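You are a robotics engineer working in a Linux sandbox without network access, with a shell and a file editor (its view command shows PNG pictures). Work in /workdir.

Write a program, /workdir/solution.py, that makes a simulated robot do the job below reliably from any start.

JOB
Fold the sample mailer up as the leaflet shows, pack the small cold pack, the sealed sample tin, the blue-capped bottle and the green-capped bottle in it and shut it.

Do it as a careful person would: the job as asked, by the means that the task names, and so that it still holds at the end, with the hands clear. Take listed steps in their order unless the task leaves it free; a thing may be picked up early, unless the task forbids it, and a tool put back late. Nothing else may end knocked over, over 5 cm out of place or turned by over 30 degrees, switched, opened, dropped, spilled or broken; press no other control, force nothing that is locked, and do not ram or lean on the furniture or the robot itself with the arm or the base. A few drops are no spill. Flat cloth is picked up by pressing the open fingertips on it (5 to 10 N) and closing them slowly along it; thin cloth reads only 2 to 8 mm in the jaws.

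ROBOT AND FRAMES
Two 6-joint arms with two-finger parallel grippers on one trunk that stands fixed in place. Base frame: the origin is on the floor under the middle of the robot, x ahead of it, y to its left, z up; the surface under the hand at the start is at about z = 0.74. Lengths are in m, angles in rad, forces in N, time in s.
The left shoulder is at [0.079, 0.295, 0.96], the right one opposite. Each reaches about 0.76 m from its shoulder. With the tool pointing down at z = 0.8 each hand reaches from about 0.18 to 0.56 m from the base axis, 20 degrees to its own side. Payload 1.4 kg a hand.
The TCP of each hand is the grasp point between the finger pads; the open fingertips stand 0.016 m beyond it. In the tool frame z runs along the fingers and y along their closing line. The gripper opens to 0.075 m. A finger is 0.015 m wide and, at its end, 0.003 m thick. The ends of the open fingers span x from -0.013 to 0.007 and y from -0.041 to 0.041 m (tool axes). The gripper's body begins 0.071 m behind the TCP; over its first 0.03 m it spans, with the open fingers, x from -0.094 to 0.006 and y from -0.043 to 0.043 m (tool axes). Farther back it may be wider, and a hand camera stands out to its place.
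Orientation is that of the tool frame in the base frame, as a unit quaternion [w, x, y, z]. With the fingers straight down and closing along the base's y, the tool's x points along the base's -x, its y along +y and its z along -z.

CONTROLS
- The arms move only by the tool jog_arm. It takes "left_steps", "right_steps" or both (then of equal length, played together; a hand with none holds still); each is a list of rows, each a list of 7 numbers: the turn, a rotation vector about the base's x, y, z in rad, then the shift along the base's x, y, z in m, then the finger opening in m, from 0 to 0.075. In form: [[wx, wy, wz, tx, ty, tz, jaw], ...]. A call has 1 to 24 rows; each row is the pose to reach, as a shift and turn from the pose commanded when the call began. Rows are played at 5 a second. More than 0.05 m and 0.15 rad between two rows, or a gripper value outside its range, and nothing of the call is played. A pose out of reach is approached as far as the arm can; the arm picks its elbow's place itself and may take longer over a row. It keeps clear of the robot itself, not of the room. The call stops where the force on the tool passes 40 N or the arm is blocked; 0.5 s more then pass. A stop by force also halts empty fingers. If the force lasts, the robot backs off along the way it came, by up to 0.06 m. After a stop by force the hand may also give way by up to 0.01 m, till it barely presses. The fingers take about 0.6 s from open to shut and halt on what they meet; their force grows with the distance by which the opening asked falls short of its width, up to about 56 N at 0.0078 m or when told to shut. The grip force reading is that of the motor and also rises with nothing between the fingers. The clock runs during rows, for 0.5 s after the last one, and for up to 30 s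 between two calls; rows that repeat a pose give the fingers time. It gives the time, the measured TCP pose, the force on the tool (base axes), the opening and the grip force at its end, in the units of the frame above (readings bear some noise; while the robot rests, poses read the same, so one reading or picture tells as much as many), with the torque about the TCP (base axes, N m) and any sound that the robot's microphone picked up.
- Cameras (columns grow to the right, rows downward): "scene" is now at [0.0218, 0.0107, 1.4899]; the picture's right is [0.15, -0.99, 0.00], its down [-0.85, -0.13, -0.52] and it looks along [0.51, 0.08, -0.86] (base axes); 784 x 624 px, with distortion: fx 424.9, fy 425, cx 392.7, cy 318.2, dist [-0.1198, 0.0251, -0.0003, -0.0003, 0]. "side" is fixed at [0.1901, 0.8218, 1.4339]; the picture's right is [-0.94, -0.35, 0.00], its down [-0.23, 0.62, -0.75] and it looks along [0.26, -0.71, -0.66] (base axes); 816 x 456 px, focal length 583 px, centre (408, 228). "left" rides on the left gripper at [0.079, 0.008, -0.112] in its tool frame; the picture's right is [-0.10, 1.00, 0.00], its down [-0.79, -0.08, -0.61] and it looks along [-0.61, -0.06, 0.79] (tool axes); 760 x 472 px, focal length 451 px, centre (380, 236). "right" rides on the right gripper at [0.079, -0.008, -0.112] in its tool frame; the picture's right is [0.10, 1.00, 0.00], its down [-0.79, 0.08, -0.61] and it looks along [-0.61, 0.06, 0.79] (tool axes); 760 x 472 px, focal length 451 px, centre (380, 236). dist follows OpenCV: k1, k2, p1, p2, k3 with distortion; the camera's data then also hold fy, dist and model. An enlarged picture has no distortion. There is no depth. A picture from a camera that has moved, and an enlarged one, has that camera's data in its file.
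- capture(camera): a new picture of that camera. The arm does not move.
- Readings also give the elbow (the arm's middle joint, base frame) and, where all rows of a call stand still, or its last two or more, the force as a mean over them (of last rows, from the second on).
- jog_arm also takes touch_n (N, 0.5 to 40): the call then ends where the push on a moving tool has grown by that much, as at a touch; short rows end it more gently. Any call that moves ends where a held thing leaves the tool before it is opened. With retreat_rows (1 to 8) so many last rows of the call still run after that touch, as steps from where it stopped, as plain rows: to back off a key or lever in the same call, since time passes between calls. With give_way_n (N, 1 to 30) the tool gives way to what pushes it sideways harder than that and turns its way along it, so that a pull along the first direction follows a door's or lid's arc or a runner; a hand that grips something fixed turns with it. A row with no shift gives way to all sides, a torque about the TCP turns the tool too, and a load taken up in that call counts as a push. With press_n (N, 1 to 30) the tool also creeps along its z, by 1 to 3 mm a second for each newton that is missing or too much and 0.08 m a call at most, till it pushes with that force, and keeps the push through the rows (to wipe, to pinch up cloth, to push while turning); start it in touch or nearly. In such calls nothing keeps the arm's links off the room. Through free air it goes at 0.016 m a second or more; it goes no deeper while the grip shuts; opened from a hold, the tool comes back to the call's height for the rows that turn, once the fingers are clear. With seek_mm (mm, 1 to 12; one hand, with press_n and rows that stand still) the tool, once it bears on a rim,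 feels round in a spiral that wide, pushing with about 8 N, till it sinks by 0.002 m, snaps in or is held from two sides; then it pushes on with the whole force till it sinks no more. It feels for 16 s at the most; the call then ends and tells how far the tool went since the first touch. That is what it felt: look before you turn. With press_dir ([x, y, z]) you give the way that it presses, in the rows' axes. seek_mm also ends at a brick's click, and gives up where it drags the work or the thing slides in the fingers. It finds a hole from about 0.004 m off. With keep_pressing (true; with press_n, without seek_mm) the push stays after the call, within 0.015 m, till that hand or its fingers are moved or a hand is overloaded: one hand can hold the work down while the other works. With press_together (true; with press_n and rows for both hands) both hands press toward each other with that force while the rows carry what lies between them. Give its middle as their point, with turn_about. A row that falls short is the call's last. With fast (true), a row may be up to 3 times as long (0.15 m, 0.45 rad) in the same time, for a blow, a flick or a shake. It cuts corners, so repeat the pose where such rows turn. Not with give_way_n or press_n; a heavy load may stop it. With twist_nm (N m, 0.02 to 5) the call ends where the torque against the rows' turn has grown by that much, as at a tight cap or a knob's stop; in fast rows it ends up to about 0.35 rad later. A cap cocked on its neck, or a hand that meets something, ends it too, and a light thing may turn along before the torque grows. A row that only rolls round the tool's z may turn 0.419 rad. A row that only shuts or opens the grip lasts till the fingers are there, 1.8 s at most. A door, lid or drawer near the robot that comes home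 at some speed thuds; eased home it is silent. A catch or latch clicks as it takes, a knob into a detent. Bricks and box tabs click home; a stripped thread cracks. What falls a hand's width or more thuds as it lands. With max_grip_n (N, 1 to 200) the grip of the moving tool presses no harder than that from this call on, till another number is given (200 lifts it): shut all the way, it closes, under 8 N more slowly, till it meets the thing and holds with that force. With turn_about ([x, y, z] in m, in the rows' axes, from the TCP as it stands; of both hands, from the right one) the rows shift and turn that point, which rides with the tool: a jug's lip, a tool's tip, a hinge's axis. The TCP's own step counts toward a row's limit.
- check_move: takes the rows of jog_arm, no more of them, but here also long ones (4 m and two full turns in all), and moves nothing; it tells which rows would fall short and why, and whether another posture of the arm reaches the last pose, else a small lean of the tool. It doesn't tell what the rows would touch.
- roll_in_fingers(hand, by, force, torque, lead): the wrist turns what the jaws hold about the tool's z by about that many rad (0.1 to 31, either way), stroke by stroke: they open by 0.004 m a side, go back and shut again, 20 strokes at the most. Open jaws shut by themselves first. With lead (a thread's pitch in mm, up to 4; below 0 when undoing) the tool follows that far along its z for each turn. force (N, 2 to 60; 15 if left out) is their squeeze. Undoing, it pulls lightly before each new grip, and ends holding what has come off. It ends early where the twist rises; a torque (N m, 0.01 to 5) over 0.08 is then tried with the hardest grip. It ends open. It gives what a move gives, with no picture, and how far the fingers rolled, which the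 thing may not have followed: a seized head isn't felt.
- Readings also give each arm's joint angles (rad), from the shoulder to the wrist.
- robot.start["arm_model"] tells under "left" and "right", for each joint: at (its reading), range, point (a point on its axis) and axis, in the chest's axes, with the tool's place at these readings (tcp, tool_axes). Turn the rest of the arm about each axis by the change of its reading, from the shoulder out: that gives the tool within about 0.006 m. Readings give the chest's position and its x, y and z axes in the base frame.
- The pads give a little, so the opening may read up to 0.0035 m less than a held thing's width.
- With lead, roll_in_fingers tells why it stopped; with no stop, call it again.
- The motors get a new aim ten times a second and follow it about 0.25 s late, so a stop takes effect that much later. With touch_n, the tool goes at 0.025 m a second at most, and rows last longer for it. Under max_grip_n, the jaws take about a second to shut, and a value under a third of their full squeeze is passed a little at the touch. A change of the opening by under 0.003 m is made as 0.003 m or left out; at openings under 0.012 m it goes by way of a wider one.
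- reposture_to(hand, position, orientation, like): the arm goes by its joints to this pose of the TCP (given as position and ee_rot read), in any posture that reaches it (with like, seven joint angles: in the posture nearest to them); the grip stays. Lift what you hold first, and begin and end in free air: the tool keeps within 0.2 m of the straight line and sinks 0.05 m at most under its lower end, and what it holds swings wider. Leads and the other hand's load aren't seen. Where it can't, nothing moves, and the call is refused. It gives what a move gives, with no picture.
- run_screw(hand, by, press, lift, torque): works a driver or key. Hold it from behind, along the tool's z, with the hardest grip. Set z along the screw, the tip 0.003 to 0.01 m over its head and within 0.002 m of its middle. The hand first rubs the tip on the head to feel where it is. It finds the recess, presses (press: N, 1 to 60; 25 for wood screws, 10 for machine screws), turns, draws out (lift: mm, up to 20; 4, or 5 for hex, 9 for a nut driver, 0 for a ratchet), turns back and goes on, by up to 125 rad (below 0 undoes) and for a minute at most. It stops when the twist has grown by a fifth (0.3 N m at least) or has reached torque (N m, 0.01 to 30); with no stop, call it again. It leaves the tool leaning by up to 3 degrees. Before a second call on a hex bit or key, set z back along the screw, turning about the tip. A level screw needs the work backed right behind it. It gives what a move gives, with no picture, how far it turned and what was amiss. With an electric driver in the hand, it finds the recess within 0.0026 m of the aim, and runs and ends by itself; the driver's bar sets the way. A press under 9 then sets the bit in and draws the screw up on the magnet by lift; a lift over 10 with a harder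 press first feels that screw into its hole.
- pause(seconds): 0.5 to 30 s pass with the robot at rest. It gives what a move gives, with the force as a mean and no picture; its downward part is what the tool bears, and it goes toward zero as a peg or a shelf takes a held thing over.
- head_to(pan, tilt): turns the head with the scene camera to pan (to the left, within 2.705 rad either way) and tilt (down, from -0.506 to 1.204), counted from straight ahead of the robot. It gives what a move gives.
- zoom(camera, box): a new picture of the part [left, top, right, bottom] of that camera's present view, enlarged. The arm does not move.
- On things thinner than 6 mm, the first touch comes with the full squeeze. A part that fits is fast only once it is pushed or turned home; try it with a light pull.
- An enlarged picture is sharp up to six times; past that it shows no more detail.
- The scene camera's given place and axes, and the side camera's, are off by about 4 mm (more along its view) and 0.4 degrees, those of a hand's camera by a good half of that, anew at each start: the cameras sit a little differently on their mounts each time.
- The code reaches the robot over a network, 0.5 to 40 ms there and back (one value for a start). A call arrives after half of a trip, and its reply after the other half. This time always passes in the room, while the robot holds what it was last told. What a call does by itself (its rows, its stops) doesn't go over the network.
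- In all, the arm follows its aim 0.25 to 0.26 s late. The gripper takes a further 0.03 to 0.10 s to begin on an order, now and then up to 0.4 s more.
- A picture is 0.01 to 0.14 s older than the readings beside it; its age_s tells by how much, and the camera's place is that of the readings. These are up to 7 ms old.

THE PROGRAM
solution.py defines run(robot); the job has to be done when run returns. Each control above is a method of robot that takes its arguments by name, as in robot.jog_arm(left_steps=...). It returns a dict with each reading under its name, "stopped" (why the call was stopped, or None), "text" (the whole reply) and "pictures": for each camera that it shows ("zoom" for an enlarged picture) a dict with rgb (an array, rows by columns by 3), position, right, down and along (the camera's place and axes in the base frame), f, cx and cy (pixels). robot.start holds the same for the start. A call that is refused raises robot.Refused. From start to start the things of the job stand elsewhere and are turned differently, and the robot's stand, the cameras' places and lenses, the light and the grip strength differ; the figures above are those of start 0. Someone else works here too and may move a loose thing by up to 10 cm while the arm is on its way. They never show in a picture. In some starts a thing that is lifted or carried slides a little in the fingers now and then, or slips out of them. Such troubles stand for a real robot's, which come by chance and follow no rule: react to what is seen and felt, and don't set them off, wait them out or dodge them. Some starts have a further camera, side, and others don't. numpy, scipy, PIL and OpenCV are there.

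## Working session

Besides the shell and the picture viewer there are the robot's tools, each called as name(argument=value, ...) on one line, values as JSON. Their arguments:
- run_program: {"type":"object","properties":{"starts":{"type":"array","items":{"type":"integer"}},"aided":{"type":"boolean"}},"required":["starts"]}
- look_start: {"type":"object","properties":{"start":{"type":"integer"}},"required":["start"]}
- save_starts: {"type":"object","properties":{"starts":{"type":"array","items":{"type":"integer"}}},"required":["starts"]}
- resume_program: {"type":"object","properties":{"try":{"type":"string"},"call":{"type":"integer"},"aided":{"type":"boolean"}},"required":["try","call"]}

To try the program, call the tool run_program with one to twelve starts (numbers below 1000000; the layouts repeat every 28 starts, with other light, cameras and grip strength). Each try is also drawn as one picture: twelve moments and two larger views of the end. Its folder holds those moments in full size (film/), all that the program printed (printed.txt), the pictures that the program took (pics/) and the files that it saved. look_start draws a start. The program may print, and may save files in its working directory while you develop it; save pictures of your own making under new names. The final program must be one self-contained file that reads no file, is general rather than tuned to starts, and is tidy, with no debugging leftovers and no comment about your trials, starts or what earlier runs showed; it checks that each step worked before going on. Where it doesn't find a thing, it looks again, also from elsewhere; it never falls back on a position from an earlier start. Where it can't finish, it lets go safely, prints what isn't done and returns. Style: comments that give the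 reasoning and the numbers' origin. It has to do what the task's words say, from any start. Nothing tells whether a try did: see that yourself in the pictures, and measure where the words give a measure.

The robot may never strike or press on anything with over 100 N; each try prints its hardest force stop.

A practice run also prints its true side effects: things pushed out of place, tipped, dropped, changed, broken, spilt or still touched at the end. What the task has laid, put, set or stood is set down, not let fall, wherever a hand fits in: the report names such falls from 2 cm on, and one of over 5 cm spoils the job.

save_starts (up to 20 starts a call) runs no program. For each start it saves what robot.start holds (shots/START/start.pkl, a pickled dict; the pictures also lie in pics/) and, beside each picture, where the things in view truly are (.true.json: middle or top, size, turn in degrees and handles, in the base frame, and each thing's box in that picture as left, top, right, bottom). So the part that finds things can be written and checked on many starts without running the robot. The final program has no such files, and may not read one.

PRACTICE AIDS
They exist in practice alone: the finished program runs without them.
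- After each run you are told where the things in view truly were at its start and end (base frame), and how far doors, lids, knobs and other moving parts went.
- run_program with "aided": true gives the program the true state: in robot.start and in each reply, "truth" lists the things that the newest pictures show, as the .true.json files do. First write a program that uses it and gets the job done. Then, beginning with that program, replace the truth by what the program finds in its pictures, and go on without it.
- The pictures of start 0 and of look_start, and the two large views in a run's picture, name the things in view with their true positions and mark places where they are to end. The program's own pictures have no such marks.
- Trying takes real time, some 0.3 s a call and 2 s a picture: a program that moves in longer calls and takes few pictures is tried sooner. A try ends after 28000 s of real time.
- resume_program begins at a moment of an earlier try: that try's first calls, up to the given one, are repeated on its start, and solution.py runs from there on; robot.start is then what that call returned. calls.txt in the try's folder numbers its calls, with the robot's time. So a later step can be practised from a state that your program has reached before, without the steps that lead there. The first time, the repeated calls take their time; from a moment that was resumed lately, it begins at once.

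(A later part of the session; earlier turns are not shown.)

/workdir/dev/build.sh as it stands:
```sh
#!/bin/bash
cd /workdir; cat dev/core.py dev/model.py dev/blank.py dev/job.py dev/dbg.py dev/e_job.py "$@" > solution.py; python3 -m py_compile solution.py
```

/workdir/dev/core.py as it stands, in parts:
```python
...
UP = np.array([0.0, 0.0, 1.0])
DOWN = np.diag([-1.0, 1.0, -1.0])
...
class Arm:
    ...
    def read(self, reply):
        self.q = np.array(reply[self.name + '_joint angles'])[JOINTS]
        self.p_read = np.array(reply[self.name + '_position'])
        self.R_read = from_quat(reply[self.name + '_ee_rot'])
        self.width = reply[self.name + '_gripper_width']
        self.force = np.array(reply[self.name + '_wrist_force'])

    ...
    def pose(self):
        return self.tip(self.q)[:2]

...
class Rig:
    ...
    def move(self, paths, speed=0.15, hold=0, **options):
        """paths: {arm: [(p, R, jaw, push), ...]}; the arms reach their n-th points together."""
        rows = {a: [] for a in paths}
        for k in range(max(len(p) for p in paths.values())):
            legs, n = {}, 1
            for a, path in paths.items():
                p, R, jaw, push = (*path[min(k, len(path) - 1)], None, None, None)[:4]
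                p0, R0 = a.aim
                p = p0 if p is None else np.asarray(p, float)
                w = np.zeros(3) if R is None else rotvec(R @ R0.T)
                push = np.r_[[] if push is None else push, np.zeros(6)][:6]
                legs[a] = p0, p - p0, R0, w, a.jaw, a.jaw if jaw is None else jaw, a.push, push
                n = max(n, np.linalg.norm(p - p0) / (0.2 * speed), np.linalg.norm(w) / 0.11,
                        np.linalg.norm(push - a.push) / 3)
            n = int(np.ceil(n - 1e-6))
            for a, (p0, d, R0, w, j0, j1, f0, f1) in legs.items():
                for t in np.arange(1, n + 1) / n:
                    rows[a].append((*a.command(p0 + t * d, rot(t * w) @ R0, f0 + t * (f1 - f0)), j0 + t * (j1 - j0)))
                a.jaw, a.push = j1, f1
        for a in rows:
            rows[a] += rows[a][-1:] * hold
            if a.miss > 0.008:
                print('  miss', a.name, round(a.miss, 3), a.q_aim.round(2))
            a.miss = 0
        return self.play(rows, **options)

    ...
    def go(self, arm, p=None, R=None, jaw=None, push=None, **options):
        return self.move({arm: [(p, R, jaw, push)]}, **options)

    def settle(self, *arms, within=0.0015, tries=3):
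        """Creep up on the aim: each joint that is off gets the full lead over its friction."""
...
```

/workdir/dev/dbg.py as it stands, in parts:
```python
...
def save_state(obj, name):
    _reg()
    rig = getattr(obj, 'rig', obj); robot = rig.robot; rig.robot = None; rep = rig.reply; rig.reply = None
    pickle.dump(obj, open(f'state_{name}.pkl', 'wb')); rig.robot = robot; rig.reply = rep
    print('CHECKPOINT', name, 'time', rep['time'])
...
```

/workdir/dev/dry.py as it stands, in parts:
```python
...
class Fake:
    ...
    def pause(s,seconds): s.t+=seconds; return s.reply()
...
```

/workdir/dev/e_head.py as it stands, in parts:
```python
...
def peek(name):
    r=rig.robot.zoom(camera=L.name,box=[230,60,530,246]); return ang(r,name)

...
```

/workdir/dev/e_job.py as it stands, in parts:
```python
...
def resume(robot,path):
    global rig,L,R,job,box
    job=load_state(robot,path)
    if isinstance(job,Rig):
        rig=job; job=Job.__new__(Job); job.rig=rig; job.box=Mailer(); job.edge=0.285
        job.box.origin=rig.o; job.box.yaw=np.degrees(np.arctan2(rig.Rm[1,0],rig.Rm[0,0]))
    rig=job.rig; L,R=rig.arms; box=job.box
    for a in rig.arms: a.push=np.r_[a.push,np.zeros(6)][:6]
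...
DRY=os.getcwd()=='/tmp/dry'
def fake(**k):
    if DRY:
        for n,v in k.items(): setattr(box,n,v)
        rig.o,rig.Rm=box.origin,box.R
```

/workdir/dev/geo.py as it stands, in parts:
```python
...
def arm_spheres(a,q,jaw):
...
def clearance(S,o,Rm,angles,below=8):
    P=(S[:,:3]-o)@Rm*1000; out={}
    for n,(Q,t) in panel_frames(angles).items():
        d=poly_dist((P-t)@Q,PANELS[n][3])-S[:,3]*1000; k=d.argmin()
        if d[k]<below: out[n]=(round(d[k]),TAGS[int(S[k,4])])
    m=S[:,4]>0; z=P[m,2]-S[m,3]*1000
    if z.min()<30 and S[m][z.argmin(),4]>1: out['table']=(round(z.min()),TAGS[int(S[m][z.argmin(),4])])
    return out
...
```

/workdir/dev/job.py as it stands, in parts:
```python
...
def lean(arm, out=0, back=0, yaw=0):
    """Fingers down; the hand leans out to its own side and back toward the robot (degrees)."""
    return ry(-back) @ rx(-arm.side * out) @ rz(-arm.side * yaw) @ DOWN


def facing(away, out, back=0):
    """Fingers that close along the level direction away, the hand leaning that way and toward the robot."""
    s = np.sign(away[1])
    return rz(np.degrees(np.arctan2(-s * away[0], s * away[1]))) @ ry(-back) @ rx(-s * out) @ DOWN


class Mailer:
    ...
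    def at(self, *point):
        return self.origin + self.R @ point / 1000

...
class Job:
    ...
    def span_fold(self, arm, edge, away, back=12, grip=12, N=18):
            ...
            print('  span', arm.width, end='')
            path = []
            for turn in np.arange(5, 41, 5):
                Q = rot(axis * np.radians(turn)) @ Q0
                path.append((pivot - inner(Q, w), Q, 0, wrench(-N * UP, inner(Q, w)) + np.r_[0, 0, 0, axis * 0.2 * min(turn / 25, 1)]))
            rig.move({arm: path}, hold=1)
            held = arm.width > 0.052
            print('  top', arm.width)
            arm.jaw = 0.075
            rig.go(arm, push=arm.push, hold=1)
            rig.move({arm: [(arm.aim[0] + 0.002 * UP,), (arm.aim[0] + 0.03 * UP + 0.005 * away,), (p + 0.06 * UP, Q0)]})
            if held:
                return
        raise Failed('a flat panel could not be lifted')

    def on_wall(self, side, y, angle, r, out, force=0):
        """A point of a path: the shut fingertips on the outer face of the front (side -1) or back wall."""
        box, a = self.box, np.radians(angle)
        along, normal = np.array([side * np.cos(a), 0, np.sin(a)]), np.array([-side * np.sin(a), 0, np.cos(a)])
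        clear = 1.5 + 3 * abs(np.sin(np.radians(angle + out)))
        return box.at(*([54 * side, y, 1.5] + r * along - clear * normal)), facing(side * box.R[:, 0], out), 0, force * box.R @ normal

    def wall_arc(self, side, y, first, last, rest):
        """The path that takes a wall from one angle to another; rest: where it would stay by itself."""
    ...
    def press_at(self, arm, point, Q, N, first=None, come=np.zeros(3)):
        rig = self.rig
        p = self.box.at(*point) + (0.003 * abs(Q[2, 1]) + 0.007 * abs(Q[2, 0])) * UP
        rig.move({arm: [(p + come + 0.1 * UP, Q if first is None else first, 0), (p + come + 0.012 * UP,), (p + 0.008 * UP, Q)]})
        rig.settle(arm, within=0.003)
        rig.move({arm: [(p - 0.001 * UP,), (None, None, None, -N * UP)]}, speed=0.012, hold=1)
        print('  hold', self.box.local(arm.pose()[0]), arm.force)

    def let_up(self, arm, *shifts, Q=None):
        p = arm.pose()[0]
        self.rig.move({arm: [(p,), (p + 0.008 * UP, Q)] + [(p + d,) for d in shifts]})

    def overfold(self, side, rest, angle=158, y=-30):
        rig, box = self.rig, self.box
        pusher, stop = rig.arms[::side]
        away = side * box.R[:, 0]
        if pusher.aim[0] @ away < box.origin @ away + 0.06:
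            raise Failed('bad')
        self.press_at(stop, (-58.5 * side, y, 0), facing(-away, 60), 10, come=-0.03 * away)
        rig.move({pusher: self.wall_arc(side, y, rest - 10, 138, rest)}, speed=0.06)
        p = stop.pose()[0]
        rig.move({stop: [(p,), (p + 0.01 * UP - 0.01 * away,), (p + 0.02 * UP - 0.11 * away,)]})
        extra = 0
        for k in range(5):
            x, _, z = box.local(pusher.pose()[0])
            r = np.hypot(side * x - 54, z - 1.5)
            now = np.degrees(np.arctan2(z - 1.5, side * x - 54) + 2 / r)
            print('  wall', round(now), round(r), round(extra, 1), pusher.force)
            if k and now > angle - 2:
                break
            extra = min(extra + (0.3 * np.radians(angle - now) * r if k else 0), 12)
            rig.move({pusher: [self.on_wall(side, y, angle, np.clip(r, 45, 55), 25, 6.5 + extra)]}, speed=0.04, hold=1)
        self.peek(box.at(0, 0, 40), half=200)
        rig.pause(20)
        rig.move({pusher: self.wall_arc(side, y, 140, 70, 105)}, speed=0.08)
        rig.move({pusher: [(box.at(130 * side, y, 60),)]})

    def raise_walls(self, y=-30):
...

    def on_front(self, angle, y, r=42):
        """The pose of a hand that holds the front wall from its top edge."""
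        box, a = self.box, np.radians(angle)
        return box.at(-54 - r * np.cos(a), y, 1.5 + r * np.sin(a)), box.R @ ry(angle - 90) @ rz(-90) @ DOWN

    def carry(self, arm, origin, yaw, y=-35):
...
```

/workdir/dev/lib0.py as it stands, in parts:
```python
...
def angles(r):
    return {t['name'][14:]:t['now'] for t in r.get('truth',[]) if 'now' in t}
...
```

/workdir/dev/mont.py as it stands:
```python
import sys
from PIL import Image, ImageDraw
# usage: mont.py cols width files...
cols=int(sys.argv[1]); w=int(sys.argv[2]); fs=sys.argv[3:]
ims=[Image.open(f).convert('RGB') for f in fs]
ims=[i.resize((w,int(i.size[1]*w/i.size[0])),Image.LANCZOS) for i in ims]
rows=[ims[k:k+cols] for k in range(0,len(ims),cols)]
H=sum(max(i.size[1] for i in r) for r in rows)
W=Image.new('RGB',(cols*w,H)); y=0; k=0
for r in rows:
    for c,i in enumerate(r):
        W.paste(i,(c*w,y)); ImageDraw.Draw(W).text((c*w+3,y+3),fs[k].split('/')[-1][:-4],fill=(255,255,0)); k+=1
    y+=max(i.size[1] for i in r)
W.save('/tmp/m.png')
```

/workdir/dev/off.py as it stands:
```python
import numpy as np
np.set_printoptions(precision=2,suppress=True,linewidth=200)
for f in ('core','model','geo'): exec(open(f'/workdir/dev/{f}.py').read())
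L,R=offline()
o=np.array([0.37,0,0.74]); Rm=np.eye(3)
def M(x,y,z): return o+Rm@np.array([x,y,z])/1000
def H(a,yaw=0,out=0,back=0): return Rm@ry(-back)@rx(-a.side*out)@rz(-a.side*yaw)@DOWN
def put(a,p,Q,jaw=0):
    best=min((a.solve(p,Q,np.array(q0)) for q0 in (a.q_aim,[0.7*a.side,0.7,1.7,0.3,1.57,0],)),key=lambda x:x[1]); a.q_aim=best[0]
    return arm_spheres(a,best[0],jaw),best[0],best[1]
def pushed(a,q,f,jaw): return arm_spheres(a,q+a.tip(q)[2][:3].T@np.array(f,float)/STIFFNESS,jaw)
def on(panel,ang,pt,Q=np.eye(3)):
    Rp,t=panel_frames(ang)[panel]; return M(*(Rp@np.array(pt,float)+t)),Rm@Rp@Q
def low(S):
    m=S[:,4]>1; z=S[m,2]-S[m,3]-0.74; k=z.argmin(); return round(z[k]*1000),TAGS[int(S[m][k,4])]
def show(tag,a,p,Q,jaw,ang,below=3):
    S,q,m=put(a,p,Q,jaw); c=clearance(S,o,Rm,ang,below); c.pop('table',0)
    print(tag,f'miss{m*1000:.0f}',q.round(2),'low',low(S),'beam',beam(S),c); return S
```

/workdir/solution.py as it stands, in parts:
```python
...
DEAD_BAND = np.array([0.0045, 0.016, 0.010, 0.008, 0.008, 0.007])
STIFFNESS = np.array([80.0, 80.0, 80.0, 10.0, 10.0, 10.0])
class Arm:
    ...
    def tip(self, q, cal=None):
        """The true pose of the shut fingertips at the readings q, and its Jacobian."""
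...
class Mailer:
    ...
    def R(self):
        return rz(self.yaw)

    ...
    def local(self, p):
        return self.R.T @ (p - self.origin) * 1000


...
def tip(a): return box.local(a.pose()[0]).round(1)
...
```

```bash
cd /workdir; cat > dev/x.py <<'E'
@guard
def run(robot):
    resume(robot,'/workdir/runs/034_start0/state_spans.pkl')
    job.raise_walls()
    save_state(job,'walls')
    rig.move({L:[(box.at(180,0,100),),(box.at(130,35,250),DOWN)],R:[(box.at(-150,-30,120),),([0.36,-0.36,0.9],DOWN)]})
    rig.go(L,box.at(-60,35,250))
    job.carry(L,np.array([0.42,0,0.74]),0,35); fake()
    job.peek(box.at(0,0,40),half=200,update=True)
    save_state(job,'square')
E
dev/build.sh dev/x.py; ANG=80 python3 dev/dry.py | grep -v truth | tail -5
cat > /tmp/t.py <<'E'
exec(open('/workdir/dev/off.py').read())
exec(open('/workdir/dev/job.py').read())
job=Job.__new__(Job); job.box=box=Mailer(); box.origin=o=np.array([0.373,-0.047,0.74]); box.yaw=90; Rm=box.R
ang={'front wall':86,'back wall':90,'left front ear':-31,'right front ear':-31,'flap':26}
for y in (35,60):
  p,Q=job.on_front(82,y); show('pinch',L,p,Q,0.045,ang,below=40)
for z in (200,250):
  for x in (130,54,0,-60): show(f'over {x} {z}',L,box.at(x,35,z),DOWN,0,ang,below=20)
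E
python3 /tmp/t.py
```

```text
  miss left 0.018 [0.91 1.5  0.09 1.48 1.69 0.92]
  pinch 0.0
  miss left 0.02 [ 0.83  0.71  1.61  0.78  1.71 -0.78]
  DRY call 56: gap (113, 'wrist', 'body') beam 80 miss 0.008 [715, 649]
dry time 153 calls 60
pinch miss9 [0.93 1.54 0.09 1.48 1.66 0.94] low (91, 'body') beam 67 {'base': (10, 'tip'), 'front wall': (-1, 'tip'), 'lid': (31, 'forearm'), 'flap': (-15, 'forearm'), 'left wing': (35, 'forearm'), 'right front ear': (40, 'finger')}
pinch miss2 [0.97 1.32 0.44 1.48 1.65 0.97] low (117, 'body') beam 58 {'front wall': (17, 'finger'), 'flap': (28, 'forearm'), 'left front ear': (38, 'tip')}
over 130 200 miss0 [0.59 0.46 1.36 1.33 1.57 0.59] low (279, 'body') beam 185 {}
over 54 200 miss0 [0.74 0.67 1.02 1.45 1.57 0.74] low (279, 'body') beam 185 {'flap': (9, 'tip')}
over 0 200 miss7 [0.82 0.8  0.81 1.48 1.57 0.83] low (276, 'body') beam 183 {'flap': (15, 'finger')}
over -60 200 miss19 [0.9  1.12 0.21 1.48 1.57 0.91] low (268, 'body') beam 154 {}
over 130 250 miss4 [0.59 0.43 1.2  1.48 1.57 0.59] low (327, 'body') beam 203 {}
over 54 250 miss11 [0.73 0.57 0.99 1.48 1.56 0.74] low (324, 'body') beam 201 {}
over 0 250 miss18 [0.82 0.68 0.82 1.48 1.56 0.83] low (320, 'body') beam 200 {}
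over -60 250 miss29 [0.9  1.01 0.23 1.48 1.56 0.92] low (315, 'body') beam 176 {}
```

```bash
cd /workdir; cat > dev/x.py <<'E'
@guard
def run(robot):
    resume(robot,'/workdir/runs/034_start0/state_spans.pkl')
    job.raise_walls()
    save_state(job,'walls')
    rig.move({L:[(box.at(180,0,100),),([0.33,0.36,0.9],DOWN)],R:[(box.at(-120,-30,120),)]})
    job.carry(R,np.array([0.42,-0.01,0.74]),20,-45); fake()
    rig.move({R:[([0.33,-0.2,0.87],),([0.33,-0.33,0.9],DOWN)]})
    job.peek(box.at(0,0,40),half=200,update=True)
    rig.go(L,box.at(-70,130,130),lean(L,0,10,70))
    job.carry(L,np.array([0.43,0,0.74]),0,35); fake()
    job.peek(box.at(0,0,40),half=200,update=True)
    save_state(job,'square')
E
dev/build.sh dev/x.py; ANG=80 python3 dev/dry.py | grep -v truth | tail -5
```

```text
  wall 150 54 0 [0 0 0]
  wall 176 50 0 [0 0 0]
  pinch 0.0
  pinch 0.0
dry time 171 calls 71
```

resume_program(try="runs/034_start0", call=125, aided=true)

```text
start 0: the program ran to its end; ended at 216 s after 4 calls; force stops 1, the hardest at 40 N; side effects: ml box is still touched; picture: runs/040_start0/film.png
truly, at the start (base frame, m): sample mailer middle [0.434, 0.024, 0.741], turned -102.0 degrees; small cold pack middle [0.553, -0.292, 0.749], turned -42.0 degrees; sample mailer inside top [0.438, 0.023, 0.743], turned -102.0 degrees; sealed sample tin middle [0.346, -0.294, 0.751], turned 144.0 degrees; blue-capped bottle middle [0.389, 0.423, 0.753], turned -12.0 degrees; green-capped bottle middle [0.626, 0.329, 0.753], turned -111.0 degrees; sample mailer right front ear middle [0.324, -0.079, 0.741], turned to -0.0 degrees (shut 90.0, open 0.0); sample mailer left front ear middle [0.377, 0.163, 0.741], turned to -0.0 degrees (shut 90.0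, open 0.0); sample mailer right outer wall middle [0.405, -0.109, 0.741], turned to -0.0 degrees (shut 90.0, open 0.0); sample mailer right wall top middle [0.397, -0.144, 0.741], turned to 0.0 degrees (shut 90.0, open 0.0); sample mailer right inner wall middle [0.39, -0.179, 0.741], turned to 0.0 degrees (shut 90.0, open 0.0); sample mailer front wall middle [0.35, 0.042, 0.741], turned to 0.0 degrees (shut 90.0, open 0.0); sample mailer left wall top middle [0.47, 0.192, 0.741], turned to 0.0 degrees (shut 90.0, open 0.0); sample mailer left outer wall middle [0.463, 0.157, 0.741], turned to -0.0 degrees (shut 90.0, open 0.0); sample mailer left inner wall middle [0.478, 0.226, 0.741], turned to 0.0 degrees (shut 90.0, open 0.0); sample mailer right back ear middle [0.49, -0.115, 0.741], turned to 0.0 degrees (shut 90.0, open 0.0)
truly, at the end (base frame, m): sample mailer middle [0.373, -0.047, 0.742], turned 0.0 degrees; small cold pack middle [0.553, -0.292, 0.749], turned -42.0 degrees; sample mailer inside top [0.373, -0.043, 0.743], turned 0.0 degrees; sealed sample tin middle [0.346, -0.294, 0.751], turned 144.0 degrees; blue-capped bottle middle [0.389, 0.423, 0.753], turned -12.0 degrees; green-capped bottle middle [0.626, 0.329, 0.753], turned -111.0 degrees; sample mailer back wall middle [0.372, 0.039, 0.742], turned to 0.0 degrees (shut 90.0, open 0.0); sample mailer front wall middle [0.374, -0.132, 0.752], turned to 18.1 degrees (shut 90.0, open 0.0); sample mailer right back ear middle [0.496, 0.039, 0.742], turned to 0.4 degrees (shut 90.0, open 0.0); sample mailer right front ear middle [0.497, -0.13, 0.751], turned to 0.0 degrees (shut 90.0, open 0.0); sample mailer right outer wall middle [0.509, -0.046, 0.742], turned to 0.0 degrees (shut 90.0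, open 0.0); sample mailer lid middle [0.372, 0.124, 0.742], turned to -0.0 degrees (shut 90.0, open 0.0); sample mailer right wall top middle [0.545, -0.046, 0.742], turned to 0.1 degrees (shut 90.0, open 0.0); sample mailer right lid wing middle [0.488, 0.125, 0.742], turned to 1.4 degrees (shut 90.0, open 0.0); sample mailer left back ear middle [0.248, 0.037, 0.742], turned to 0.3 degrees (shut 90.0, open 0.0); sample mailer left front ear middle [0.25, -0.132, 0.751], turned to -0.0 degrees (shut 90.0, open 0.0)
truly, parts that move: sample mailer right front ear turns from 90 (shut) to 0 (open) degrees: -0 at the start, -0 to -0 on the way, 0 at the end; sample mailer left front ear turns from 90 (shut) to 0 (open) degrees: -0 at the start, -0 to -0 on the way, -0 at the end; sample mailer right outer wall turns from 90 (shut) to 0 (open) degrees: -0 at the start, -0 to -0 on the way, 0 at the end; sample mailer right wall top turns from 90 (shut) to 0 (open) degrees: 0 at the start, 0 to 0.1 on the way, 0.1 at the end; sample mailer right inner wall turns from 90 (shut) to 0 (open) degrees: 0 at the start, 0 to 0 on the way, 0 at the end; sample mailer front wall turns from 90 (shut) to 0 (open) degrees: 0 at the start, 0 to 18.1 on the way, 18.1 at the end; sample mailer left wall top turns from 90 (shut) to 0 (open) degrees: 0 at the start, 0 to 0 on the way, 0 at the end; sample mailer left outer wall turns from 90 (shut) to 0 (open) degrees: -0 at the start, -1 to -0 on the way, -1 at the end
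  hold [ 36.86   -30.3263   0.1905] [-2.1  1.9 22.2]
  reply: stopped in row 11 (right hand): the force on the tool passed its limit at 40 N (the readings are from after the stop); the commanded pose is now the measured one
  stopped: [(array([-0.08,  0.9 ,  1.75,  0.6 ,  0.58, -0.16]), array([ 1.1, -0.5, -0.9]))]
FAILED the arm was stopped
```

```bash
cd /workdir; cat > /tmp/t.py <<'E'
import os,sys
os.makedirs('/tmp/dry',exist_ok=True); os.chdir('/tmp/dry')
G={'__name__':'devmod'}; exec(open('/workdir/solution.py').read(),G); exec(open('/workdir/dev/geo.py').read(),G); globals().update({k:v for k,v in G.items() if k!='__name__'})
class F: start=None
G['resume'](F,'/workdir/runs/034_start0/state_spans.pkl'); R=G['R']; box=G['box']
print('bias',R.bias,'lag',R.lag)
for q in ([-0.08,0.9,1.75,0.6,0.58,-0.16],[-0.05,0.93,1.78,0.49,0.57,-0.1]):
    p,Q,J=R.tip(np.array(q)); S=arm_spheres(R,np.array(q),0)
    print(box.local(p),clearance(S,box.origin,box.R,box.angles,20))
    for it,c in (('tin',[0.346,-0.294,0.751]),('pack',[0.553,-0.292,0.749])): print(it,(np.linalg.norm(S[:,:3]-c,axis=1)-S[:,3]).min())
    Ji=np.linalg.inv(J).T[:3]; fr=DEAD_BAND*STIFFNESS
    print('worst friction force',np.linalg.norm(np.abs(Ji)@fr), np.abs(Ji)*fr)
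E
python3 /tmp/t.py; ls runs/040_start0/film; tail -4 runs/040_start0/calls.txt; python3 dev/mont.py 2 640 $(ls runs/040_start0/film/*| tail -2)
```

```text
bias [ 0.0003 -0.0025 -0.001  -0.007  -0.0006 -0.0025] lag [-0.0045 -0.016   0.01    0.008   0.008  -0.007 ]
[-132.1837  -29.4801   21.3545] {'front wall': (13, 'tip')}
tin 0.06663131966958899
pack 0.06252811602320414
worst friction force 9.920501163240239 [[0.0643 3.139  4.4062 0.2241 0.002  0.0216]
 [0.9356 1.2287 1.5399 0.3724 0.0286 0.315 ]
 [0.     3.6394 0.3037 0.1971 0.     0.    ]]
[-119.8262  -28.1266    5.7559] {'front wall': (10, 'tip')}
tin 0.058804943066034954
pack 0.062285346883903525
worst friction force 9.765936940126416 [[0.0365 2.9497 4.3622 0.24   0.0007 0.0125]
 [0.9448 1.0555 1.431  0.3834 0.0185 0.3245]
 [0.     3.8212 0.4951 0.1893 0.     0.    ]]
00_205s.png
01_205s.png
02_205s.png
03_205s.png
04_205s.png
05_205s.png
06_216s.png
07_216s.png
08_216s.png
09_216s.png
10_216s.png
11_216s.png
126 208.7 s jog_arm
127 209.6 s jog_arm
128 212.5 s jog_arm
129 215.5 s jog_arm
```

View /workdir/runs/040_start0/film.png

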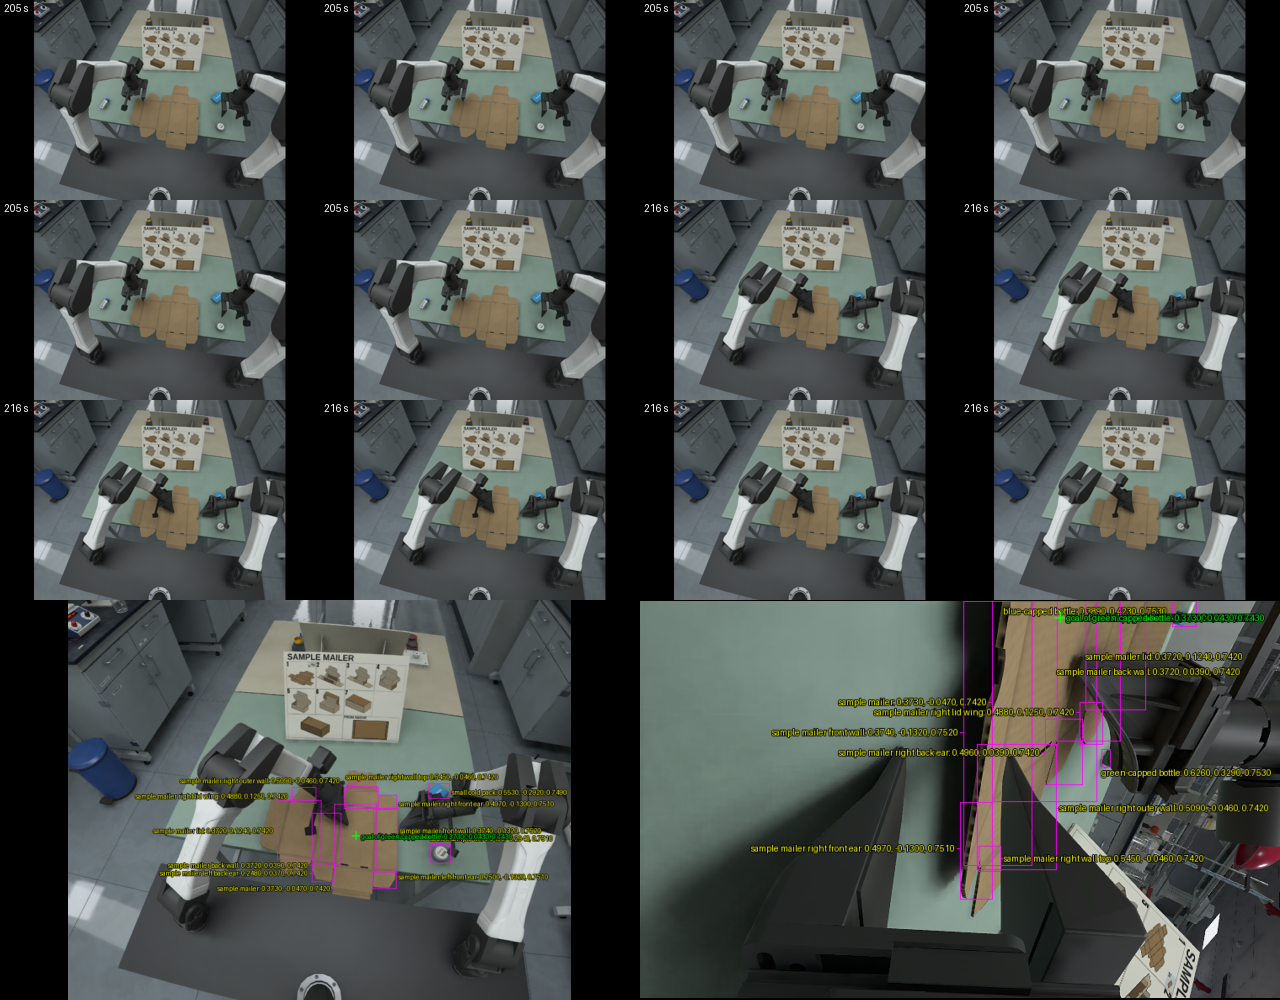

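```bash
cd /workdir
python3 - <<'E'
s=open('/workdir/dev/core.py').read()
s=s.replace("""                legs[a] = p0, p - p0, R0, w, a.jaw, a.jaw if jaw is None else jaw, a.push, push
                n = max(n, np.linalg.norm(p - p0) / (0.2 * speed), np.linalg.norm(w) / 0.11,
                        np.linalg.norm(push - a.push) / 3)""","""                jaw = a.jaw if jaw is None else jaw
                legs[a] = p0, p - p0, R0, w, a.jaw if min(jaw, a.jaw) >= 0.012 else jaw, jaw, a.push, push
                n = max(n, np.linalg.norm(p - p0) / (0.2 * speed), np.linalg.norm(w) / 0.11,
                        np.linalg.norm(push - a.push) / 3, abs(jaw - a.jaw) / 0.0125)""")
open('/workdir/dev/core.py','w').write(s)
s=open('/workdir/dev/job.py').read()
s=s.replace("""            arm.jaw = 0.075
            rig.go(arm, push=arm.push, hold=1)""","""            arm.jaw = 0.075
            rig.go(arm, push=arm.push, hold=1, max_grip_n=200)""")
open('/workdir/dev/job.py','w').write(s)
E
dev/build.sh dev/x.py; ANG=80 python3 dev/dry.py | grep -v truth | tail -3
```

```text
  pinch 0.0
  pinch 0.0
dry time 172 calls 71
```

resume_program(try="runs/034_start0", call=125, aided=true)

```text
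start 0: the program ran to its end; ended at 336 s after 47 calls; force stops 0; side effects: none; picture: runs/041_start0/film.png
truly, at the start (base frame, m): sample mailer middle [0.434, 0.024, 0.741], turned -102.0 degrees; small cold pack middle [0.553, -0.292, 0.749], turned -42.0 degrees; sample mailer inside top [0.438, 0.023, 0.743], turned -102.0 degrees; sealed sample tin middle [0.346, -0.294, 0.751], turned 144.0 degrees; blue-capped bottle middle [0.389, 0.423, 0.753], turned -12.0 degrees; green-capped bottle middle [0.626, 0.329, 0.753], turned -111.0 degrees; sample mailer right front ear middle [0.324, -0.079, 0.741], turned to -0.0 degrees (shut 90.0, open 0.0); sample mailer left front ear middle [0.377, 0.163, 0.741], turned to -0.0 degrees (shut 90.0, open 0.0); sample mailer right outer wall middle [0.405, -0.109, 0.741], turned to -0.0 degrees (shut 90.0, open 0.0); sample mailer right wall top middle [0.397, -0.144, 0.741], turned to 0.0 degrees (shut 90.0, open 0.0); sample mailer right inner wall middle [0.39, -0.179, 0.741], turned to 0.0 degrees (shut 90.0, open 0.0); sample mailer front wall middle [0.35, 0.042, 0.741], turned to 0.0 degrees (shut 90.0, open 0.0); sample mailer left wall top middle [0.47, 0.192, 0.741], turned to 0.0 degrees (shut 90.0, open 0.0); sample mailer left outer wall middle [0.463, 0.157, 0.741], turned to -0.0 degrees (shut 90.0, open 0.0); sample mailer left inner wall middle [0.478, 0.226, 0.741], turned to 0.0 degrees (shut 90.0, open 0.0); sample mailer right back ear middle [0.49, -0.115, 0.741], turned to 0.0 degrees (shut 90.0, open 0.0)
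truly, at the end (base frame, m): sample mailer middle [0.366, -0.18, 0.743], turned -26.0 degrees; small cold pack middle [0.541, -0.346, 0.749], turned -23.0 degrees; sample mailer inside top [0.368, -0.176, 0.745], turned -26.0 degrees; sealed sample tin middle [0.346, -0.294, 0.751], turned 144.0 degrees; blue-capped bottle middle [0.389, 0.423, 0.753], turned -12.0 degrees; green-capped bottle middle [0.626, 0.329, 0.753], turned -111.0 degrees; sample mailer front wall middle [0.332, -0.251, 0.764], turned to 39.4 degrees (shut 90.0, open 0.0); sample mailer right front ear middle [0.444, -0.304, 0.761], turned to 0.1 degrees (shut 90.0, open 0.0); sample mailer left front ear middle [0.221, -0.197, 0.765], turned to 0.1 degrees (shut 90.0, open 0.0); sample mailer right outer wall middle [0.489, -0.239, 0.741], turned to 1.0 degrees (shut 90.0, open 0.0); sample mailer right wall top middle [0.521, -0.254, 0.742], turned to 0.1 degrees (shut 90.0, open 0.0); sample mailer back wall middle [0.4, -0.109, 0.765], turned to 41.5 degrees (shut 90.0, open 0.0); sample mailer left outer wall middle [0.244, -0.122, 0.739], turned to -12.4 degrees (shut 90.0, open 0.0); sample mailer right back ear middle [0.511, -0.164, 0.762], turned to 1.3 degrees (shut 90.0, open 0.0); sample mailer right inner wall middle [0.553, -0.27, 0.742], turned to -0.1 degrees (shut 90.0, open 0.0); sample mailer left wall top middle [0.212, -0.106, 0.732], turned to -1.3 degrees (shut 90.0, open 0.0)
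truly, parts that move: sample mailer right front ear turns from 90 (shut) to 0 (open) degrees: -0 at the start, -0 to 0.1 on the way, 0.1 at the end; sample mailer left front ear turns from 90 (shut) to 0 (open) degrees: -0 at the start, -0 to 0.1 on the way, 0.1 at the end; sample mailer right outer wall turns from 90 (shut) to 0 (open) degrees: -0 at the start, -0 to 2.4 on the way, 1 at the end; sample mailer right wall top turns from 90 (shut) to 0 (open) degrees: 0 at the start, 0 to 0.1 on the way, 0.1 at the end; sample mailer right inner wall turns from 90 (shut) to 0 (open) degrees: 0 at the start, -0.1 to 0 on the way, -0.1 at the end; sample mailer front wall turns from 90 (shut) to 0 (open) degrees: 0 at the start, 0 to 60.2 on the way, 39.4 at the end; sample mailer left wall top turns from 90 (shut) to 0 (open) degrees: 0 at the start, -1.3 to 0 on the way, -1.3 at the end; sample mailer left outer wall turns from 90 (shut) to 0 (open) degrees: -0 at the start, -13.4 to -0 on the way, -12.4 at the end
  hold [ 35.797 -29.296  -0.22 ] [-1.2  1.6 21.4]
   truth  [0.373, -0.047, 0.742] y91.0 t0 FW=52 RLW=1 TF=26
  hold [ -2.6721 -30.2491   0.024 ] [ 0.   0.3 21.7]
   truth  [0.373, -0.047, 0.741] y91.0 t0 BW=40 FW=52 lid=1 RLW=1 TF=27
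   truth  [0.373, -0.047, 0.741] y91.0 t0 BW=44 FW=52 RLW=1 TF=27
  hold [-59.2459 -30.5789   3.3848] [-0.9 -2.3 14.1]
  wall 144 52 0 [-2.2  1.9  1.1]
  wall 177 46 0 [-1.7  1.6  1.7]
   truth  [0.386, -0.125, 0.758] y70.0 t18 BW=48 FW=38 LOW=-13 RBE=1
   truth  [0.387, -0.124, 0.753] y70.0 t12 BW=44 FW=32 TF=27
  hold [ 65.4455 -52.7262  -4.6356] [ 1.1 -1.   8.2]
  miss left 0.039 [ 0.27  1.71  0.09  1.47  0.55 -0.11]
  wall 147 52 0 [-2.5 -0.2  1.6]
  wall 173 42 0 [-0.7 -0.4  0.5]
   truth  [0.366, -0.18, 0.743] y64.0 t1 BW=42 FW=39 RBE=1 RLW=1 ROW=1 TF=27
   truth  [0.366, -0.18, 0.743] y64.0 t1 BW=42 FW=39 RLW=1 ROW=1 TF=27
CHECKPOINT walls time 330.8
  miss left 0.027 [-0.17  0.29  1.75  1.18  1.59 -0.2 ]
  reply: stopped in row 18 (left hand): the arm was blocked; the commanded pose is now the measured one
  stopped: [(array([-0.17,  0.29,  1.75,  1.13,  1.59, -0.19]), array([-2.8, -0.4, -1.2])), (array([-0.53,  0.41,  2.08,  0.85,  0.67, -0.28]), array([0. , 0.6, 0. ]))]
FAILED the arm was stopped
```

```bash
cd /workdir
python3 - <<'E'
s=open('/workdir/dev/job.py').read()
a=s.index('    def overfold'); b=s.index('    def on_front')
s=s[:a]+'''    def crease(self, side, y, angle=158):
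        rig, box = self.rig, self.box
        pusher = rig.arms[side < 0]
        extra = 0
        for k in range(6):
            x, _, z = box.local(pusher.pose()[0])
            r = np.hypot(side * x - 54, z - 1.5)
            now = np.degrees(np.arctan2(z - 1.5, side * x - 54) + 2 / r)
            print('  wall', round(now), round(r), round(extra, 1), pusher.force)
            if k and now > angle - 2:
                break
            extra = min(extra + (0.3 * np.radians(angle - now) * r if k else 0), 12)
            rig.move({pusher: [self.on_wall(side, y, angle, np.clip(r, 45, 55), 25, 6.5 + extra)]}, speed=0.04, hold=1)
        self.peek(box.at(0, 0, 40), half=200)
        rig.pause(20)
        self.peek(box.at(0, 0, 40), half=200)
        rig.move({pusher: self.wall_arc(side, y, 140, 70, 105)}, speed=0.08)

    def overfold(self, side, rest, y=-30):
        rig, box = self.rig, self.box
        pusher, stop = rig.arms[::side]
        away = side * box.R[:, 0]
        self.press_at(stop, (-59 * side, y, 0), facing(-away, 60), 10, come=-0.03 * away)
        rig.move({pusher: self.wall_arc(side, y, rest - 10, 138, rest)}, speed=0.06)
        p = stop.pose()[0]
        rig.move({stop: [(p,), (p + 0.01 * UP - 0.01 * away,), (p + 0.02 * UP - 0.11 * away,)]})
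        self.crease(side, y)

    def raise_walls(self, y=-30):
        rig, box = self.rig, self.box
        L, R = rig.arms
        X = box.R[:, 0]
        self.press_at(L, (32, y, 3), facing(X, 40), 20)
        rig.move({R: [(box.at(-132, y, 60), facing(-X, 55), 0), (box.at(-132, y, 15),)]})
        rig.settle(R)
        rig.move({R: [(box.at(-112, y, 13),)] + self.wall_arc(-1, y, 25, 140, 18)}, speed=0.06)
        self.crease(-1, y)
        self.let_up(L, 0.08 * UP)
        rig.move({R: [(box.at(-90, y, 120), facing(-X, 10))], L: [(box.at(295, y, 80), facing(X, 58))]})
        self.peek(box.at(0, 0, 40), half=200, update=True)
        self.press_at(R, (0, y, 3), facing(-X, 25), 20, first=facing(-X, 10))
        rig.go(L, box.at(295, y, 15))
        rig.settle(L)
        swing = [self.on_wall(1, y, a, np.interp(a, [14, 108], [200, 208]), np.interp(a, [44, 108], [60, 45]), 1) for a in np.linspace(14, 108, 10)]
        back = [self.on_wall(1, y, a, 205, out) for a, out in ((85, 52), (70, 58), (55, 64), (40, 68))]
        rig.move({L: [(box.at(260, y, 12),)] + swing + swing[-1:] * 5 + back + [(box.at(190, y, 60), facing(X, 70))]}, speed=0.09)
        self.peek(box.at(0, 0, 40), half=200, update=True)
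        rig.move({L: [(box.at(130, y, 36),)] + self.wall_arc(1, y, 40, 106, 45) + self.wall_arc(1, y, 90, 45, 60)}, speed=0.06)
        self.let_up(R, 0.1 * UP, Q=facing(-X, 10))
        self.peek(box.at(0, 0, 40), half=200, update=True)
        self.overfold(1, 55)
        self.peek(box.at(0, 0, 40), half=200, update=True)

'''+s[b:]
open('/workdir/dev/job.py','w').write(s)
s=open('/workdir/dev/x.py').read()
s=s.replace("    rig.move({L:[(box.at(180,0,100),),([0.33,0.36,0.9],DOWN)]","    if not DRY and box.angles['back wall']<70: return\n    rig.move({L:[(box.at(180,0,100),),([0.33,0.36,0.9],lean(L,0,20))]").replace("([0.33,-0.33,0.9],DOWN)","([0.33,-0.33,0.9],lean(R,0,20))")
open('/workdir/dev/x.py','w').write(s)
E
dev/build.sh dev/x.py; ANG=80 python3 dev/dry.py | grep -v truth | grep -v wall
```

```text
  hold [ 96.2826   6.7456 -83.4122] [0 0 0]
  hold [-49.3215   4.0602 -61.3467] [0 0 0]
  hold [-77.3681 -24.303  -43.7904] [0 0 0]
  pinch 0.0
  pinch 0.0
dry time 161 calls 65
```

resume_program(try="runs/034_start0", call=125, aided=true)

```text
start 0: the program ran to its end; ended at 316 s after 39 calls; force stops 0; side effects: none; picture: runs/042_start0/film.png
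truly, at the start (base frame, m): sample mailer middle [0.434, 0.024, 0.741], turned -102.0 degrees; small cold pack middle [0.553, -0.292, 0.749], turned -42.0 degrees; sample mailer inside top [0.438, 0.023, 0.743], turned -102.0 degrees; sealed sample tin middle [0.346, -0.294, 0.751], turned 144.0 degrees; blue-capped bottle middle [0.389, 0.423, 0.753], turned -12.0 degrees; green-capped bottle middle [0.626, 0.329, 0.753], turned -111.0 degrees; sample mailer right front ear middle [0.324, -0.079, 0.741], turned to -0.0 degrees (shut 90.0, open 0.0); sample mailer left front ear middle [0.377, 0.163, 0.741], turned to -0.0 degrees (shut 90.0, open 0.0); sample mailer right outer wall middle [0.405, -0.109, 0.741], turned to -0.0 degrees (shut 90.0, open 0.0); sample mailer right wall top middle [0.397, -0.144, 0.741], turned to 0.0 degrees (shut 90.0, open 0.0); sample mailer right inner wall middle [0.39, -0.179, 0.741], turned to 0.0 degrees (shut 90.0, open 0.0); sample mailer front wall middle [0.35, 0.042, 0.741], turned to 0.0 degrees (shut 90.0, open 0.0); sample mailer left wall top middle [0.47, 0.192, 0.741], turned to 0.0 degrees (shut 90.0, open 0.0); sample mailer left outer wall middle [0.463, 0.157, 0.741], turned to -0.0 degrees (shut 90.0, open 0.0); sample mailer left inner wall middle [0.478, 0.226, 0.741], turned to 0.0 degrees (shut 90.0, open 0.0); sample mailer right back ear middle [0.49, -0.115, 0.741], turned to 0.0 degrees (shut 90.0, open 0.0)
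truly, at the end (base frame, m): sample mailer middle [0.367, -0.164, 0.741], turned -6.0 degrees; small cold pack middle [0.553, -0.292, 0.749], turned -42.0 degrees; sample mailer inside top [0.367, -0.16, 0.743], turned -6.0 degrees; sealed sample tin middle [0.346, -0.294, 0.751], turned 144.0 degrees; blue-capped bottle middle [0.389, 0.423, 0.753], turned -12.0 degrees; green-capped bottle middle [0.626, 0.329, 0.753], turned -111.0 degrees; sample mailer front wall middle [0.362, -0.214, 0.774], turned to 95.3 degrees (shut 90.0, open 0.0); sample mailer lid middle [0.381, -0.024, 0.821], turned to 0.9 degrees (shut 90.0, open 0.0); sample mailer right front ear middle [0.48, -0.24, 0.774], turned to -34.5 degrees (shut 90.0, open 0.0); sample mailer tuck flap middle [0.386, 0.024, 0.884], turned to 26.8 degrees (shut 90.0, open 0.0); sample mailer right outer wall middle [0.502, -0.177, 0.742], turned to 0.0 degrees (shut 90.0, open 0.0); sample mailer right lid wing middle [0.496, -0.036, 0.822], turned to 1.2 degrees (shut 90.0, open 0.0); sample mailer back wall middle [0.375, -0.086, 0.763], turned to 42.3 degrees (shut 90.0, open 0.0); sample mailer right wall top middle [0.538, -0.181, 0.742], turned to 0.1 degrees (shut 90.0, open 0.0); sample mailer left lid wing middle [0.266, -0.012, 0.821], turned to 0.3 degrees (shut 90.0, open 0.0); sample mailer left front ear middle [0.244, -0.219, 0.774], turned to -43.1 degrees (shut 90.0, open 0.0)
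truly, parts that move: sample mailer right front ear turns from 90 (shut) to 0 (open) degrees: -0 at the start, -75.6 to -0 on the way, -34.5 at the end; sample mailer left front ear turns from 90 (shut) to 0 (open) degrees: -0 at the start, -75.6 to -0 on the way, -43.1 at the end; sample mailer right outer wall turns from 90 (shut) to 0 (open) degrees: -0 at the start, -0.3 to 0.2 on the way, 0 at the end; sample mailer right wall top turns from 90 (shut) to 0 (open) degrees: 0 at the start, 0 to 0.1 on the way, 0.1 at the end; sample mailer right inner wall turns from 90 (shut) to 0 (open) degrees: 0 at the start, 0 to 0 on the way, 0 at the end; sample mailer front wall turns from 90 (shut) to 0 (open) degrees: 0 at the start, 0 to 160.3 on the way, 95.3 at the end; sample mailer left wall top turns from 90 (shut) to 0 (open) degrees: 0 at the start, 0 to 0 on the way, 0 at the end; sample mailer left outer wall turns from 90 (shut) to 0 (open) degrees: -0 at the start, -5.1 to -0 on the way, -5.1 at the end
  hold [ 36.5143 -26.6764  -0.2457] [-0.4  2.4 23.4]
  wall 135 49 0 [-2.5 -6.3  5.5]
  wall 144 46 0 [-4.  -6.9 12.1]
  wall 147 45 3.4 [-1.7 -5.3 14.2]
  wall 149 45 5.9 [-0.9 -4.5 15.9]
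  wall 155 45 7.9 [-0.1 -2.9 14.1]
  wall 160 45 8.6 [-0.2 -3.7 13.1]
   truth  [0.373, -0.05, 0.741] y90.0 t0 FW=159 LFE=-71 RFE=-71 RLW=1
   truth  [0.373, -0.05, 0.741] y90.0 t0 FW=160 LFE=-76 RFE=-76 RLW=1
   truth  [0.373, -0.05, 0.741] y90.0 t0 FW=96 LFE=-43 RFE=-43 RLW=1 TF=26
  hold [ -6.3691 -29.6977   0.1749] [-1.9  1.1 22.4]
   truth  [0.373, -0.051, 0.741] y91.0 t0 BW=40 FW=86 LFE=-43 lid=1 RFE=-43 RLW=1 TF=27
   truth  [0.373, -0.052, 0.741] y91.0 t0 BW=44 FW=84 RFE=-43 RLW=1 TF=27
  hold [-60.5223 -30.1577   0.935 ] [-2.7 -0.6 12.5]
  wall 149 52 0 [-1.7  1.7  1.4]
  wall 178 46 0 [-3.   2.7  1.2]
   truth  [0.368, -0.163, 0.741] y84.0 t0 BW=56 FW=95 lid=2 RBE=1 RFE=-34 RLW=1 TF=27
   truth  [0.367, -0.164, 0.741] y84.0 t0 BW=56 FW=95 lid=2 RBE=1 RFE=-34 RLW=1 TF=27
   truth  [0.367, -0.164, 0.741] y84.0 t0 BW=42 FW=95 LFE=-43 lid=1 RFE=-34 RLW=1 TF=27
CHECKPOINT walls time 316.4
```

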